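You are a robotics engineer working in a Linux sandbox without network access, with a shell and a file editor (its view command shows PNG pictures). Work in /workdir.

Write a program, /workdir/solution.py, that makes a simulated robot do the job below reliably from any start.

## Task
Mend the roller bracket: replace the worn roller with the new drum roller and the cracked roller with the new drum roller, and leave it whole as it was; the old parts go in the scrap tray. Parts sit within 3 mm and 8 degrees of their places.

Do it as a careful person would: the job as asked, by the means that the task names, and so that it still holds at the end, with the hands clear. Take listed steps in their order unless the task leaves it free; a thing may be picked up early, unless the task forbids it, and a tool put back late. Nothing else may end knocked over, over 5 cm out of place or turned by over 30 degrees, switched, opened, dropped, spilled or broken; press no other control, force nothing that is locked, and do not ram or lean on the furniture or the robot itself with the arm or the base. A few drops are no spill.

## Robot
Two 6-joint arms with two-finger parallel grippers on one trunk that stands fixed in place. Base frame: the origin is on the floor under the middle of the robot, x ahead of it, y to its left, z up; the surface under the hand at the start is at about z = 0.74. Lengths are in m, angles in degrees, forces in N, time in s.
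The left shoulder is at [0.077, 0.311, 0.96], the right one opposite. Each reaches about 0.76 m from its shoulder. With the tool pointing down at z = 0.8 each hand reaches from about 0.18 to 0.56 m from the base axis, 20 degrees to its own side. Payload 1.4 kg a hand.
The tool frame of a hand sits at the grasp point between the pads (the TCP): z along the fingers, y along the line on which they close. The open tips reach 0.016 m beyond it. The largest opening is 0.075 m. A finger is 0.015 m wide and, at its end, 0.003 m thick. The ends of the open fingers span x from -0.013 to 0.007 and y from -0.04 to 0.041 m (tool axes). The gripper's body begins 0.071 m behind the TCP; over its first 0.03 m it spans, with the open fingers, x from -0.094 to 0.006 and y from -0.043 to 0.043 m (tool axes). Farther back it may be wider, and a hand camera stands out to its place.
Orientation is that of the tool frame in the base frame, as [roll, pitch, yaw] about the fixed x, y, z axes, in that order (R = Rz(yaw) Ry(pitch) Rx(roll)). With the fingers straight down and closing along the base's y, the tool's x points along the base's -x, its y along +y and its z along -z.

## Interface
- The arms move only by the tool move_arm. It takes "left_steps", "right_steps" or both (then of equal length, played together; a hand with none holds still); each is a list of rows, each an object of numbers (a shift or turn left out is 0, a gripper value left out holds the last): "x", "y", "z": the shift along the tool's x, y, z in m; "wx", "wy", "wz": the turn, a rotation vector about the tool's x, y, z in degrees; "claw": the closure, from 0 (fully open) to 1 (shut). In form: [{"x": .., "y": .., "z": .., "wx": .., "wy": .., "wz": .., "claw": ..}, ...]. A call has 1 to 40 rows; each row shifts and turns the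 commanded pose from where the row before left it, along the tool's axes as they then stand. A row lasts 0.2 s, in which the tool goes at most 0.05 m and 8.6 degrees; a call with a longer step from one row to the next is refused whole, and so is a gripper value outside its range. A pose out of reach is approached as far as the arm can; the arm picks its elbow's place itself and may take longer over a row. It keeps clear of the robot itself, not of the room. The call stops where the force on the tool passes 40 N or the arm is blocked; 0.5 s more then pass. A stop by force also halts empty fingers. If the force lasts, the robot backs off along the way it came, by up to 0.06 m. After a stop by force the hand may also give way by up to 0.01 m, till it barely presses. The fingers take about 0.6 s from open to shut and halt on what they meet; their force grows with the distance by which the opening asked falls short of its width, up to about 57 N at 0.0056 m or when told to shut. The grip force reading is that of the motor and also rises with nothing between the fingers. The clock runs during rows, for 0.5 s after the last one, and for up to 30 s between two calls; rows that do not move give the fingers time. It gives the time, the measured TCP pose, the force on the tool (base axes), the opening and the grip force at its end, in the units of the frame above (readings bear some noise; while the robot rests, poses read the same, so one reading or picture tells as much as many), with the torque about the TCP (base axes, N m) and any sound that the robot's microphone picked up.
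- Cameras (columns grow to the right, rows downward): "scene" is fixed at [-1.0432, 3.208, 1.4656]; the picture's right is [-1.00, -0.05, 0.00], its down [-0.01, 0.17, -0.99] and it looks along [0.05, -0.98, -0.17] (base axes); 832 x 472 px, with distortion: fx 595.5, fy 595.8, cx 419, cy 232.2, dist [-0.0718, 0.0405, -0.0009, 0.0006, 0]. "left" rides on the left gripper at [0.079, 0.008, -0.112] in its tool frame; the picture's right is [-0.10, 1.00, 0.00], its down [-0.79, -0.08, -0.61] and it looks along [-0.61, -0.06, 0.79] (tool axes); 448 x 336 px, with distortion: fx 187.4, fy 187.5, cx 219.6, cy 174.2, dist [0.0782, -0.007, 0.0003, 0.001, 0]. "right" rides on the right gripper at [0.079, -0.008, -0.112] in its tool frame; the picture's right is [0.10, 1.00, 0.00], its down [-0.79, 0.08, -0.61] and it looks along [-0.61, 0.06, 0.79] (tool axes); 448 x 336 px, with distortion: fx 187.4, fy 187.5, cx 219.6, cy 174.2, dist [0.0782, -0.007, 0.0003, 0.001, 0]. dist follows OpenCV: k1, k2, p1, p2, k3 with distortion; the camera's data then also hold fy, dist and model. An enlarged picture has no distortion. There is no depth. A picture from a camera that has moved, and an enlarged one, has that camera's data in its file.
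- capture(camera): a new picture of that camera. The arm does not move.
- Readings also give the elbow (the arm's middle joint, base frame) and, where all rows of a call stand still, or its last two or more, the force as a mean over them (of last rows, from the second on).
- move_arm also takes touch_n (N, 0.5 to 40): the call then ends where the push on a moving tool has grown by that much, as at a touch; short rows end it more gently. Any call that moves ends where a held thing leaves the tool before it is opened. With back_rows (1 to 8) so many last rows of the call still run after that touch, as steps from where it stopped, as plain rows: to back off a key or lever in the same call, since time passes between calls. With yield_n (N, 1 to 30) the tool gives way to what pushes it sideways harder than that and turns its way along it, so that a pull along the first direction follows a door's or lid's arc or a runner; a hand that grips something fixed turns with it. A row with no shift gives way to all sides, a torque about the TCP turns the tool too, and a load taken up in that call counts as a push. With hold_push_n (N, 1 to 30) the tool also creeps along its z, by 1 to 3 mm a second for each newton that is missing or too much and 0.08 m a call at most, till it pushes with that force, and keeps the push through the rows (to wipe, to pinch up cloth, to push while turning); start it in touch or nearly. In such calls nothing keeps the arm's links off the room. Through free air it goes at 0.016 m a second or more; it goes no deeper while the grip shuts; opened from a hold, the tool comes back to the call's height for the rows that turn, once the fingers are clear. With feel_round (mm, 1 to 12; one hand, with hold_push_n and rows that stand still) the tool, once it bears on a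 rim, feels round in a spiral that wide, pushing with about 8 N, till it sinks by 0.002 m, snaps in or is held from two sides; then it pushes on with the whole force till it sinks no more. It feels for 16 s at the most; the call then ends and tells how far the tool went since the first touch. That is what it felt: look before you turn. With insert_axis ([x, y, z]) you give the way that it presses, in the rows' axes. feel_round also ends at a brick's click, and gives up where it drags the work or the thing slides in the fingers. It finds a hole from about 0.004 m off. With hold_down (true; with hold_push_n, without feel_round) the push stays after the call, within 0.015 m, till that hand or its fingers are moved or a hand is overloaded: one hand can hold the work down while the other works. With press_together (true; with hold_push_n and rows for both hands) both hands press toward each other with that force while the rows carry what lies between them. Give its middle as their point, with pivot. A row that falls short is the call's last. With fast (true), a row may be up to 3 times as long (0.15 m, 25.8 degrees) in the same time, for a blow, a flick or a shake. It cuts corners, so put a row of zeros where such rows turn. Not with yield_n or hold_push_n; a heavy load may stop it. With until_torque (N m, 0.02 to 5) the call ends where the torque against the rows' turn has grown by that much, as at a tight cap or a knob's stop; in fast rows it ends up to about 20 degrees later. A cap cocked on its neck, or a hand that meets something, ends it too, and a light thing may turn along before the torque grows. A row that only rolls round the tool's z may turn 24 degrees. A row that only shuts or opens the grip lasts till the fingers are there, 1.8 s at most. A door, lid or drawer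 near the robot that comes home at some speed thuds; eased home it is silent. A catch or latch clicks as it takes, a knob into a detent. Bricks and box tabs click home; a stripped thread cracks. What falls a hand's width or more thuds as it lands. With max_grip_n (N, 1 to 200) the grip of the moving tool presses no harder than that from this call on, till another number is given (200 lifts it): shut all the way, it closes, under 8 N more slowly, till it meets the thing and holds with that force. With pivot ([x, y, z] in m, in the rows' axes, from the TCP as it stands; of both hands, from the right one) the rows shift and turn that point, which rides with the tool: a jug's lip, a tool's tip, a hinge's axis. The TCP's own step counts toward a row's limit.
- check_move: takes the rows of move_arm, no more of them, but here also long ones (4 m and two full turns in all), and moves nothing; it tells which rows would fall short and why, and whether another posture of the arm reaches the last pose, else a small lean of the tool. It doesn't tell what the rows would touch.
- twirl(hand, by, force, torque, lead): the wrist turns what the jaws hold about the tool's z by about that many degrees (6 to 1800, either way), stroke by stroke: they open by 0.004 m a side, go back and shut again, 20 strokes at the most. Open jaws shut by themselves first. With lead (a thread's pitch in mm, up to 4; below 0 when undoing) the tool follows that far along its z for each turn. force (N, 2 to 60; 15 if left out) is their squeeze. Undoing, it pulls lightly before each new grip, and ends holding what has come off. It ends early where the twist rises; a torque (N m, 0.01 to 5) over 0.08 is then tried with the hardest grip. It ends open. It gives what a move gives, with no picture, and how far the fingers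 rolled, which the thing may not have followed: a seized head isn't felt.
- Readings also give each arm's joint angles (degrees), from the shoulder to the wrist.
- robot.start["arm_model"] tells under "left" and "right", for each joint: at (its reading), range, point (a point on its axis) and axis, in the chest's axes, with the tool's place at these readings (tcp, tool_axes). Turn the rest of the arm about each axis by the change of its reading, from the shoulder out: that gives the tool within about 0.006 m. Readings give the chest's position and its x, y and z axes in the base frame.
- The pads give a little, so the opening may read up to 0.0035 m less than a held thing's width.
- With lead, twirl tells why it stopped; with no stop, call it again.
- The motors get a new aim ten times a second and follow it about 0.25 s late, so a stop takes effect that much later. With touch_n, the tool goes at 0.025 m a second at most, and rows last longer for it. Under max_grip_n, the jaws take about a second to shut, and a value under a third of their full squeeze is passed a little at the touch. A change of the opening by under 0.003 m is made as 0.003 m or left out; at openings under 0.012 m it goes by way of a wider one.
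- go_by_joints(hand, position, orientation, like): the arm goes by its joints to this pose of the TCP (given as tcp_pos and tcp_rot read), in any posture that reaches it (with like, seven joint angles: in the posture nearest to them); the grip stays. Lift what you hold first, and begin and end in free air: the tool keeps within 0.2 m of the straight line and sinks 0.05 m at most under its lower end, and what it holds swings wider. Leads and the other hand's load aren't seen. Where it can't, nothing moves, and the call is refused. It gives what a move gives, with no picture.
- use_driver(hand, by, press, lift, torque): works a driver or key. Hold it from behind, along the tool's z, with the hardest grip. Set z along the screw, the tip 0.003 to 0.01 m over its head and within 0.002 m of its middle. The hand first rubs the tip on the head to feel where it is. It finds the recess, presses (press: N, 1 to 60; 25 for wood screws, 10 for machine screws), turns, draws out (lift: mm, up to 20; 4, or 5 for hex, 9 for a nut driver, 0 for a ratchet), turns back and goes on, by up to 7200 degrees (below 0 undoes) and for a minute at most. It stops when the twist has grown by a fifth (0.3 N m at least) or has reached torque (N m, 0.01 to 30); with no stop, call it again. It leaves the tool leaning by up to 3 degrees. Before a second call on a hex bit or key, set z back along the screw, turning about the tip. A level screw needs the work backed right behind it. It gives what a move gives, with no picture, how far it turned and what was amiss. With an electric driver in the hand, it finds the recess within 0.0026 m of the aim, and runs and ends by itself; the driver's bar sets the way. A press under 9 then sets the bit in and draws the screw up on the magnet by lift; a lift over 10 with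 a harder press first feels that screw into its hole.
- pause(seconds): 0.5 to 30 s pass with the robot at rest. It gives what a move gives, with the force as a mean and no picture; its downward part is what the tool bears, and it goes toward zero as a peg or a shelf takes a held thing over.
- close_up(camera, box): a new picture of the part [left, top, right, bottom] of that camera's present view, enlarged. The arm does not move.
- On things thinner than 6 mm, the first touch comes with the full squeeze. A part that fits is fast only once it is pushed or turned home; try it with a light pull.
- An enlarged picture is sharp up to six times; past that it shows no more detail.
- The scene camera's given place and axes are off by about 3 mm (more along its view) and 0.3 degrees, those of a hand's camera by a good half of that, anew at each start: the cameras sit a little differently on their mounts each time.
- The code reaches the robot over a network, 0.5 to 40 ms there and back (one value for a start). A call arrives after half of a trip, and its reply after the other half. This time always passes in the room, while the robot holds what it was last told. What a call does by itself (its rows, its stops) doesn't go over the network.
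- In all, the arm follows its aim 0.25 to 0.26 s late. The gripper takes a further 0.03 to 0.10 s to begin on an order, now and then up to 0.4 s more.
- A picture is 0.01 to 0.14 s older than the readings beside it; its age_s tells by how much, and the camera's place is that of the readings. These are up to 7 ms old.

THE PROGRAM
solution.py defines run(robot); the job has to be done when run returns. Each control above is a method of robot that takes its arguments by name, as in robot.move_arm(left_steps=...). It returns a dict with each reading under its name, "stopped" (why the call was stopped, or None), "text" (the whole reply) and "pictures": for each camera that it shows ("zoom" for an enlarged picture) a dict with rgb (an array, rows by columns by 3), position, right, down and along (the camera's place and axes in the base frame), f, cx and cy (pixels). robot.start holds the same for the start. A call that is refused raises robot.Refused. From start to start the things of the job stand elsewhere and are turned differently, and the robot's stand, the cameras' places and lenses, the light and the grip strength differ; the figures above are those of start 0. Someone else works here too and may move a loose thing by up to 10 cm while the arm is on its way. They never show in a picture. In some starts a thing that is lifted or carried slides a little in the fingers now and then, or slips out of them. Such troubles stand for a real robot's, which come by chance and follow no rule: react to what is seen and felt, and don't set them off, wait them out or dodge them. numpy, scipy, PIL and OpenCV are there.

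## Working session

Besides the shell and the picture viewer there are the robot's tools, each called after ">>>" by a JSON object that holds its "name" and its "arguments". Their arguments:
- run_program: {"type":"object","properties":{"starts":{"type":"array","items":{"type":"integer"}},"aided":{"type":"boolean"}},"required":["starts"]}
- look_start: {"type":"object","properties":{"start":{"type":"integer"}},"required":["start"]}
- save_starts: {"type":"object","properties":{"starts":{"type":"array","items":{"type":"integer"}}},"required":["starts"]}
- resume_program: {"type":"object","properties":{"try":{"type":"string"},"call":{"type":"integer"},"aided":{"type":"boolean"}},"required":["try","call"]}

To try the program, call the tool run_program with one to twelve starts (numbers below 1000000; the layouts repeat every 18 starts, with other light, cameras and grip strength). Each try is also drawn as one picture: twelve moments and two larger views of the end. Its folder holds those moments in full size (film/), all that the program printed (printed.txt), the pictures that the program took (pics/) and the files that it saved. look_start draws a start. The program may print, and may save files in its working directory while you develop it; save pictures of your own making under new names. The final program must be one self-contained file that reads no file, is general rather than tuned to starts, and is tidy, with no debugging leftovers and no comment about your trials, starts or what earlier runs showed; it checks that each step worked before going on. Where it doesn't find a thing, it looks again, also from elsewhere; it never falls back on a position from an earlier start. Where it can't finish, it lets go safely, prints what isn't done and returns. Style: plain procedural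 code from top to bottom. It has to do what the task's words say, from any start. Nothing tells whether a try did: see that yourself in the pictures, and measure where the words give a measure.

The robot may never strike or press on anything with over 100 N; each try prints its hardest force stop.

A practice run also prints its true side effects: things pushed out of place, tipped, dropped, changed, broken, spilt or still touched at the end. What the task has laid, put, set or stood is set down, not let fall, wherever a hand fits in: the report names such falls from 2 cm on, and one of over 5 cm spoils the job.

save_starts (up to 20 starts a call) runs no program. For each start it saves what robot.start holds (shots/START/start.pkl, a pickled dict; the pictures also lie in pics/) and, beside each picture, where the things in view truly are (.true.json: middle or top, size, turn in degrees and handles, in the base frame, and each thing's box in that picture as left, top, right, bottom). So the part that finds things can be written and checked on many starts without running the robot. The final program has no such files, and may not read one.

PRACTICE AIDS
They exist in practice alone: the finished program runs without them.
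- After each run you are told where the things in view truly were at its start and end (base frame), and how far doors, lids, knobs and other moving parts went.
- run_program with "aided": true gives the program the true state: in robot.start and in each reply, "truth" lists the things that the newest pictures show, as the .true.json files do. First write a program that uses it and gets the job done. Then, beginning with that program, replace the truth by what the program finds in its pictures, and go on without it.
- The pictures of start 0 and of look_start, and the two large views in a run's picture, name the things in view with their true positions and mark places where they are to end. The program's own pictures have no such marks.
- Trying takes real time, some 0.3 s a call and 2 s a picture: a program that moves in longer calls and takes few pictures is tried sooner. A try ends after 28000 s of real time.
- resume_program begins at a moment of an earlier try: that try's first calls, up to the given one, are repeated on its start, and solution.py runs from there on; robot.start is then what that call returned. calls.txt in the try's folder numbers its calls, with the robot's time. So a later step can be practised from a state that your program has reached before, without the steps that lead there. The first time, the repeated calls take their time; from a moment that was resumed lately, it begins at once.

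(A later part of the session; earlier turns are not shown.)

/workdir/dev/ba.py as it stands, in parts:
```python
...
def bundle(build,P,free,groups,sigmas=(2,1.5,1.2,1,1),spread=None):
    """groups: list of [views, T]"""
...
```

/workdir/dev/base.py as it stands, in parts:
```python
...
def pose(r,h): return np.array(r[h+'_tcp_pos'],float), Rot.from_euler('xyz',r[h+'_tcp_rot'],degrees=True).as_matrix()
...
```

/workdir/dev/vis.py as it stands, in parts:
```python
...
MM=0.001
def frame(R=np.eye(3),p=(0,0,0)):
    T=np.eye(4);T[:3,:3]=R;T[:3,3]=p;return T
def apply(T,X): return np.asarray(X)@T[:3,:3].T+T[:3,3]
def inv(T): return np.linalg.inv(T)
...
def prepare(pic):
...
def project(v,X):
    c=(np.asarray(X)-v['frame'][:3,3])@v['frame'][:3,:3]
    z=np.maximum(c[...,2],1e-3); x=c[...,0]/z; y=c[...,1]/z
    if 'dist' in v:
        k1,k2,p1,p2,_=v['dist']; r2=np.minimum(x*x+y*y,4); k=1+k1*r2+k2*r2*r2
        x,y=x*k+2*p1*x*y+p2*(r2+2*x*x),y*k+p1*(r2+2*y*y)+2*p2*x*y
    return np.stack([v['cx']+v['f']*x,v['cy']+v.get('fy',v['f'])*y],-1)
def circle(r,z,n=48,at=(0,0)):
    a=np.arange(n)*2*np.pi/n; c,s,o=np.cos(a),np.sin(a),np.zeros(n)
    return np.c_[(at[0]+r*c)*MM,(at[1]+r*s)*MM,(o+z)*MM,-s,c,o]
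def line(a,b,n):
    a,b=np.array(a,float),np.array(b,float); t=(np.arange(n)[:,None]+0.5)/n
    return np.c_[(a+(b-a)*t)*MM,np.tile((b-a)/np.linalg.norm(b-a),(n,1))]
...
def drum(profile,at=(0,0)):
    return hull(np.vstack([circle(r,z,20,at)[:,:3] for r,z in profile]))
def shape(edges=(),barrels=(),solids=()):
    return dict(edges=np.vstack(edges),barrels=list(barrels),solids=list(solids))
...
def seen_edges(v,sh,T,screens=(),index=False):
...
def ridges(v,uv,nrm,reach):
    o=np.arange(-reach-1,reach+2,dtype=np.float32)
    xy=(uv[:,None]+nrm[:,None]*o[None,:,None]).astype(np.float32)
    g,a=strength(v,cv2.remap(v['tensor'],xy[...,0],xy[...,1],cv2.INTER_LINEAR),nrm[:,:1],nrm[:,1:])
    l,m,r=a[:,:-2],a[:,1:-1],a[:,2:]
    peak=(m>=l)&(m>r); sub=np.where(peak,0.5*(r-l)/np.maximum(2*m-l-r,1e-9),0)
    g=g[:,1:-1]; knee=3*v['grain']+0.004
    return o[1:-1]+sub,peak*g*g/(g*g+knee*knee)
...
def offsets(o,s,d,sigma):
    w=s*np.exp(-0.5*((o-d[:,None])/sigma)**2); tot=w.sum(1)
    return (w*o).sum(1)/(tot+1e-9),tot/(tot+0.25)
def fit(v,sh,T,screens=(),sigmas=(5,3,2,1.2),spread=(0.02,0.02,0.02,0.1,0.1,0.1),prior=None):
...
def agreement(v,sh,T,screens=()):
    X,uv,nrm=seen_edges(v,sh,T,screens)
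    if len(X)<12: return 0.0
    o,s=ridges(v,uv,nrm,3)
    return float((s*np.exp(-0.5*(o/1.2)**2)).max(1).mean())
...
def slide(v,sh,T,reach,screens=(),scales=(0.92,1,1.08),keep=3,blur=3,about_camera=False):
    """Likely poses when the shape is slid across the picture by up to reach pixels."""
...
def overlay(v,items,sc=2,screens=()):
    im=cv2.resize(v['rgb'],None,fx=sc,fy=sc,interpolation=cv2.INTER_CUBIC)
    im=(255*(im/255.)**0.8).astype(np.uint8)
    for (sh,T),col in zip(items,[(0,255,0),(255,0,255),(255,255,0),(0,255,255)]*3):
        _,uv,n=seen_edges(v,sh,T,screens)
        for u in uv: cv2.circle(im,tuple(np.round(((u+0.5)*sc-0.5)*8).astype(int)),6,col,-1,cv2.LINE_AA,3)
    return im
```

View /tmp/m1.png

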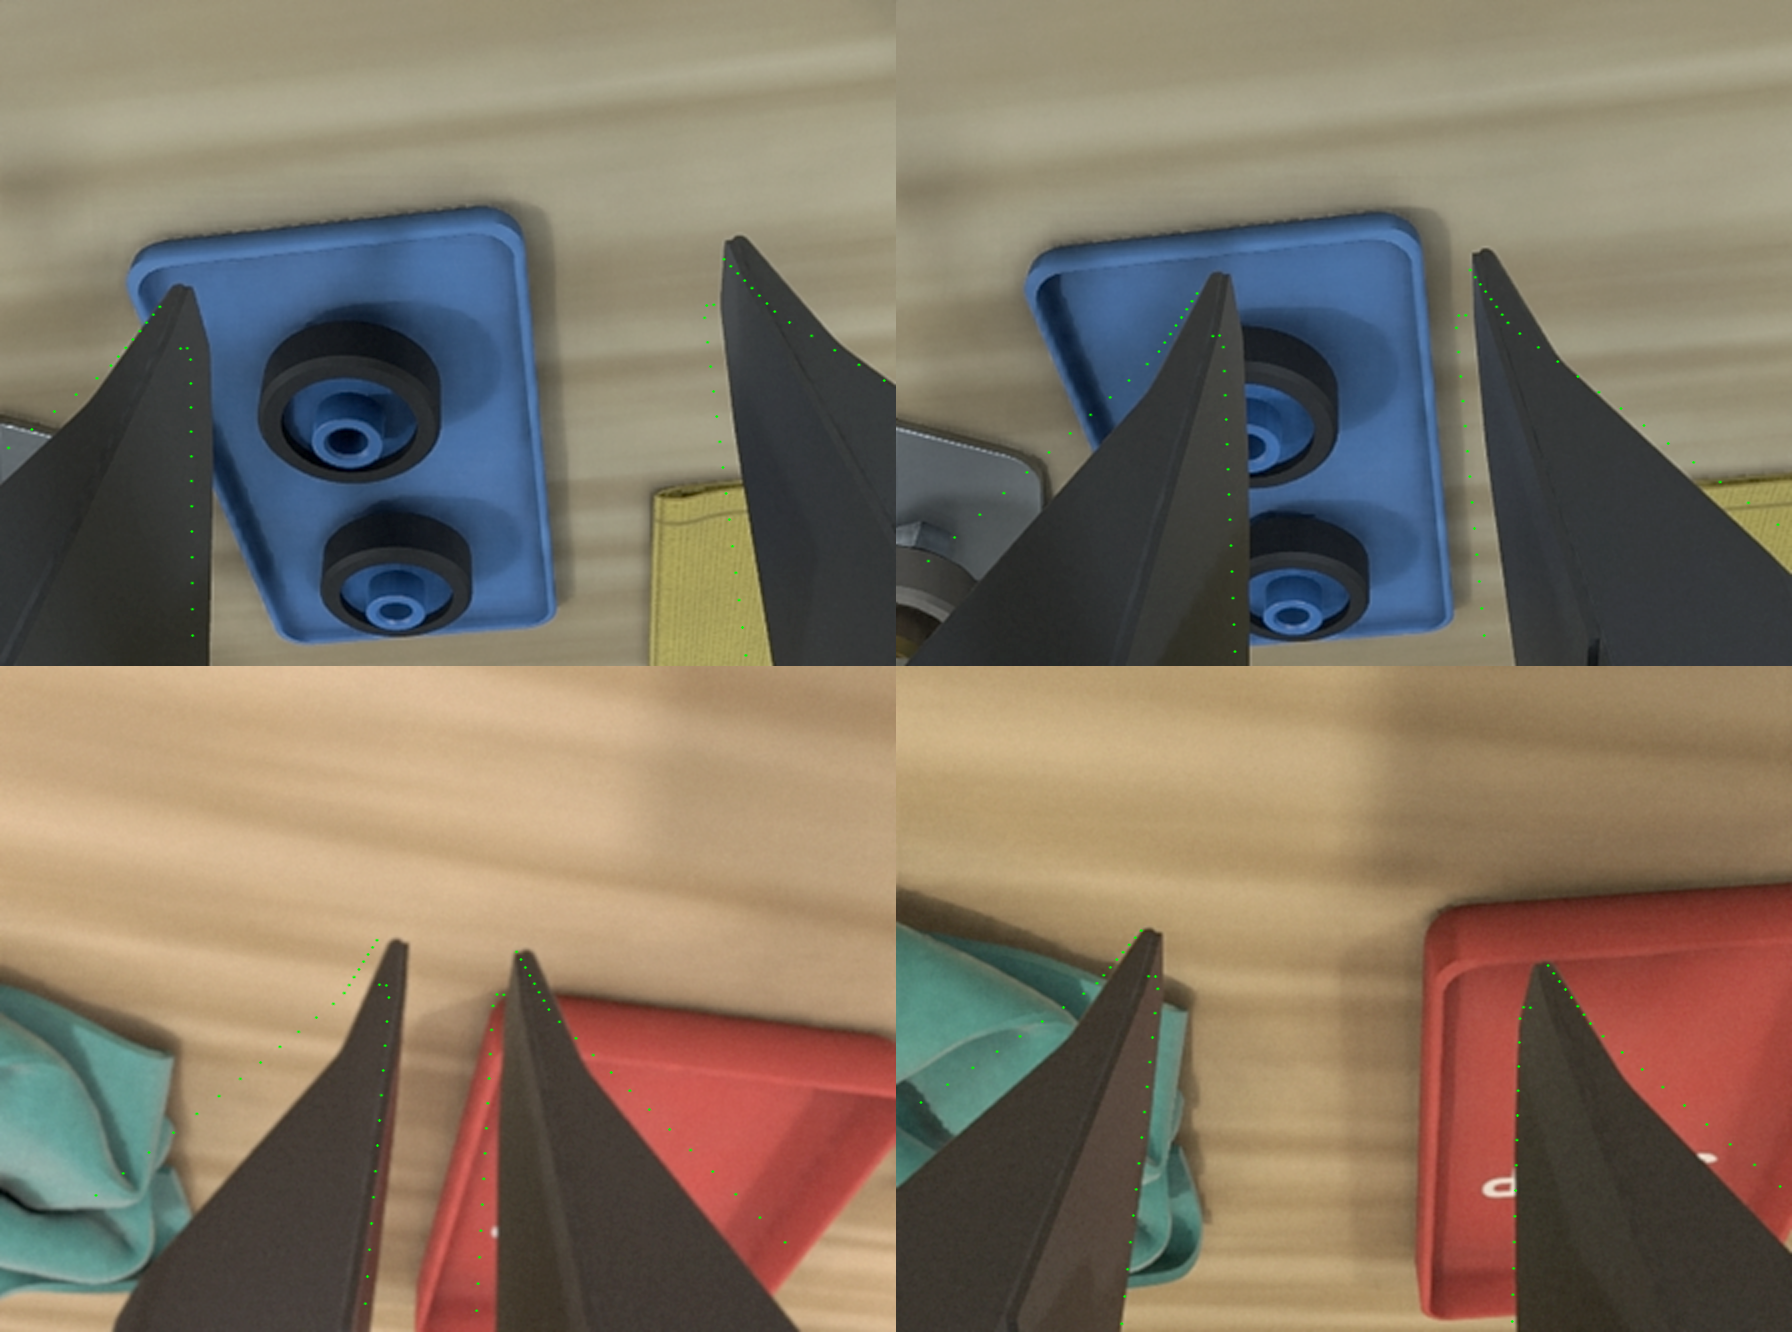

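```bash
cd /workdir/dev; cat > fing.py <<'E'
from vis import *
import pickle,glob
from base import pose
from PIL import Image
np.set_printoptions(suppress=True,precision=2,linewidth=200)
F=dict(xn=6,xf=-6,zt=16,t0=2.5,zk=-3,tk=6.5,zb=-40,tb=22,xb=-50,gap=0,xnb=6,gb=0)
def fingers(F,w):
    f=F;e=[]
    for s in(1,-1):
        y=w/2/MM+f['gap']
        P=lambda x,t,z:(x,s*(y+t),z)
        e+=[line(P(f['xn'],0.5,f['zt']),P(f['xn'],f['t0']-0.5,f['zt']),4)]
        e+=[line(P(f['xn'],f['t0'],f['zt']),P(f['xn'],f['tk'],f['zk']),10),line(P(f['xn'],f['tk'],f['zk']),P(f['xnb'],f['tb'],f['zb']),12)]
        if w>0.01: e+=[line(P(f['xn'],0,f['zt']),P(f['xf'],0,f['zt']),5),line(P(f['xf'],0,f['zt']),P(f['xb'],f['gb'],f['zb']),20)]
    return shape(e)
def load(f):
    d=pickle.load(open(f,'rb')); h='left' if 'left' in f.split('/')[-1] else 'right'
    v=prepare(d['pic']); p,R=pose(d['reading'],h); v['T']=frame(R,p); v['w']=d['reading'][h+'_gripper_width']; return v
if __name__=='__main__':
    G=[[load(f) for f in sorted(glob.glob(f'../runs/005_start{s}/fing_{h}*z.pkl'))] for s in(0,21,47) for h in('left','right')]
    free=['xn','xf','t0','zk','tk','tb','xb','gap']; sh=np.zeros((6,3)); F0=dict(F)
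    for sigma in(10,10,8,6,6,4,4,3,3,2,2,1.5,1.5,1.2,1.2,1.2):
        n=len(free); H=np.zeros((n+18,n+18)); g=np.zeros(n+18); ag=[]
        for i,V in enumerate(G):
            for v in V:
                T=v['T']@frame(p=sh[i]*MM); B=fingers(F,v['w'])
                X,uv,nrm,idx=seen_edges(v,B,T,(),True)
                o,s=ridges(v,uv,nrm,int(3*sigma+3)); t,w=offsets(o,s,np.zeros(len(X)),sigma); ag.append(agreement(v,B,T))
                Gd=np.stack([((project(v,X+e*1e-5)-uv)*nrm).sum(1)/1e-5 for e in np.eye(3)],1)
                J=np.zeros((len(X),n+18))
                for k,key in enumerate(free): J[:,k]=((apply(T,fingers({**F,key:F[key]+0.01},v['w'])['edges'][idx,:3])-X)*Gd).sum(1)/0.01
                J[:,n+3*i:n+3*i+3]=Gd@T[:3,:3]*MM
                w=w/sigma**2; H+=J.T@(J*w[:,None]); g+=J.T@(w*t)
        H[:n,:n]+=np.eye(n)*0.05; H[n:,n:]+=np.eye(18)/1.5**2; g[n:]-=sh.ravel()/1.5**2
        d=np.linalg.solve(H,g)
        for k,key in enumerate(free): F[key]+=d[k]
        sh+=d[n:].reshape(6,3); print(sigma,np.mean(ag).round(3))
    print({k:round(float(x),2) for k,x in F.items()}); print(sh); print(np.sqrt(np.diag(np.linalg.inv(H))))
    ims=[overlay(G[i][j],[(fingers(F,G[i][j]['w']),G[i][j]['T']@frame(p=sh[i]*MM))],2) for i,j in((0,3),(0,1),(3,2),(5,0))]
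    Image.fromarray(np.vstack([np.hstack(ims[:2]),np.hstack(ims[2:])])).save('/tmp/m1.png')
E
python3 fing.py
```

```text
10 0.183
10 0.287
8 0.332
6 0.379
6 0.476
4 0.525
4 0.61
3 0.623
3 0.644
2 0.646
2 0.655
1.5 0.656
1.5 0.662
1.2 0.665
1.2 0.672
1.2 0.678
{'xn': 4.04, 'xf': -9.68, 'zt': 16.0, 't0': 2.38, 'zk': -11.26, 'tk': 7.29, 'zb': -40.0, 'tb': 17.5, 'xb': -46.53, 'gap': 0.17, 'xnb': 6.0, 'gb': 0.0}
[[ 2.28  2.71  0.25]
 [ 2.65 -0.73 -0.52]
 [ 3.41  0.77 -2.6 ]
 [-0.85  2.19  0.55]
 [ 0.86  0.41 -1.09]
 [-0.34  0.53 -0.15]]
[0.18 0.29 0.05 0.22 0.07 0.16 0.44 0.03 0.18 0.02 0.19 0.18 0.02 0.2  0.18 0.02 0.19 0.18 0.03 0.2  0.18 0.03 0.2  0.18 0.03 0.2 ]
```

View /tmp/m1.png

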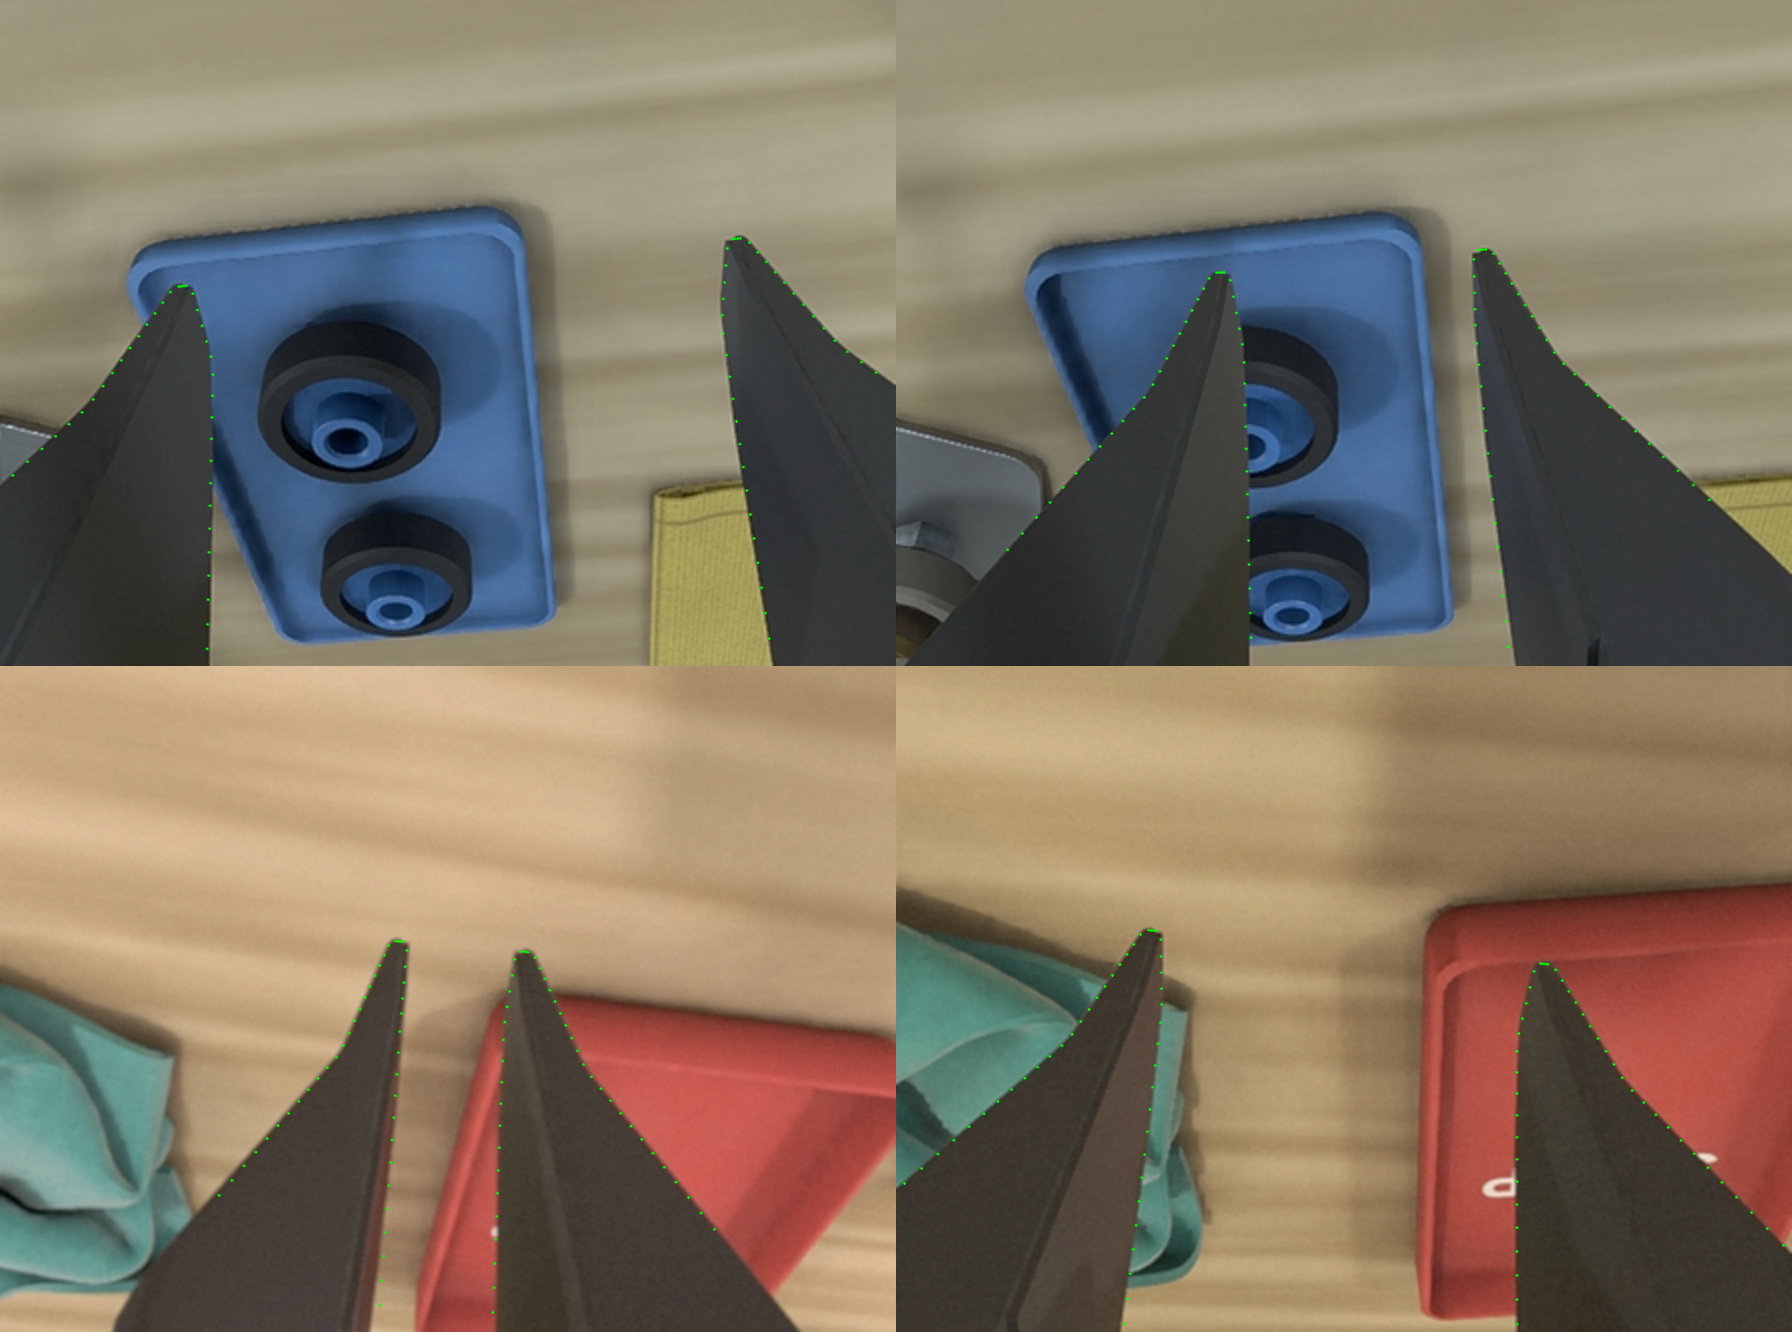

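```bash
cd /workdir/dev; cat > dr.py <<'E'
from pm import *
from ba import bundle
import pickle,glob
from PIL import Image
np.set_printoptions(suppress=True,precision=2,linewidth=200)
Q=dict(R=29,z0=7,z1=27,cz=2.5,cr=2,tin=21.5,hubR=11,bore=6,bz=32.7,borec=7.3,top=34)
def build(p):
    R=p['R']
    e=[circle(R,p['z0']+p['cz']),circle(R,p['z1']-p['cz']),circle(R-p['cr'],p['z1']),circle(p['tin'],p['z1']),circle(R-p['cr'],p['z0'])]
    e+=[circle(p['hubR'],p['top'],32),circle(p['bore'],p['bz'],24),circle(p['borec'],p['top'],24)]
    return shape(e,[(0,0,R,p['z0']+p['cz'],p['z1']-p['cz']),(0,0,p['hubR'],26,33)],[drum([(R-p['cr'],p['z0']),(R,p['z0']+p['cz']),(R,p['z1']-p['cz']),(R-p['cr'],p['z1'])]),drum([(p['hubR'],0),(p['hubR'],31)])])
groups=[];B=build(Q)
for f in sorted(glob.glob('../runs/005_*/drum*z.pkl'))+['../runs/003_start0/dz.pkl','../runs/003_start0/ez.pkl']:
    d=pickle.load(open(f,'rb')); v=prepare(d['pic'])
    st=pickle.load(open(f.rsplit('/',1)[0].replace('003','005')+'/start.pkl','rb'))
    c=[t['centre'] for t in st['truth'] if t['name']=='drum roller']
    c=min(c,key=lambda c:np.linalg.norm(project(v,c)-[v['rgb'].shape[1]/2,v['rgb'].shape[0]/2]))
    T=frame(p=[c[0],c[1],0.744])
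    best=max([fit(v,B,S) for S in slide(v,B,T,120,blur=5,about_camera=True)],key=lambda x:x[1]); print(f,best[1],v['f'],np.linalg.norm(best[0][:3,3]-v['frame'][:3,3]))
    groups.append([[v],best[0]])
Q=bundle(build,Q,['z0','cz','cr','tin','hubR','bore','bz','borec','top'],groups,sigmas=(4,3,3,2,2,1.5,1.2,1,1))
ims=[cv2.resize(overlay(g[0][0],[(build(Q),g[1])],2),(660,660)) for g in groups[-6:]]
Image.fromarray(np.vstack([np.hstack(ims[:3]),np.hstack(ims[3:])])).save('/tmp/m1.png')
E
python3 dr.py
```

```text
../runs/005_start0/drum0z.pkl 0.7340291625129857 706.7 0.2132326339648663
../runs/005_start0/drum1z.pkl 0.713088385543995 705.3 0.17573896441820738
../runs/005_start0/drum2z.pkl 0.7176482601956935 705.3 0.21084452486813707
../runs/005_start21/drum0z.pkl 0.721919937144346 705.8 0.21823002613533773
../runs/005_start21/drum1z.pkl 0.6432110927028108 705.3 0.17792347419307408
../runs/005_start21/drum2z.pkl 0.70129838825365 705.8 0.20746749823689745
../runs/005_start47/drum0z.pkl 0.7114412843324035 705.3 0.21654514337988306
../runs/005_start47/drum1z.pkl 0.682659010872971 705.3 0.17797449636634075
../runs/005_start47/drum2z.pkl 0.6921914084365188 705.8 0.20646527098373973
../runs/003_start0/dz.pkl 0.7406092484144363 938.7 0.24391935975817286
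../runs/003_start0/ez.pkl 0.6986755007125357 934.5 0.22492439470430695
4 0.705 0.37
3 0.709 0.07
3 0.705 0.05
2 0.7 0.12
2 0.724 0.14
1.5 0.737 0.17
1.2 0.754 0.08
1 0.764 0.04
1 0.77 0.02
{'z0': 6.7, 'cz': 2.19, 'cr': 1.89, 'tin': 21.51, 'hubR': 11.06, 'bore': 6.23, 'bz': 32.98, 'borec': 7.47, 'top': 34.13}
sd {'z0': 0.05, 'cz': 0.03, 'cr': 0.02, 'tin': 0.02, 'hubR': 0.02, 'bore': 0.02, 'bz': 0.03, 'borec': 0.02, 'top': 0.03}
```

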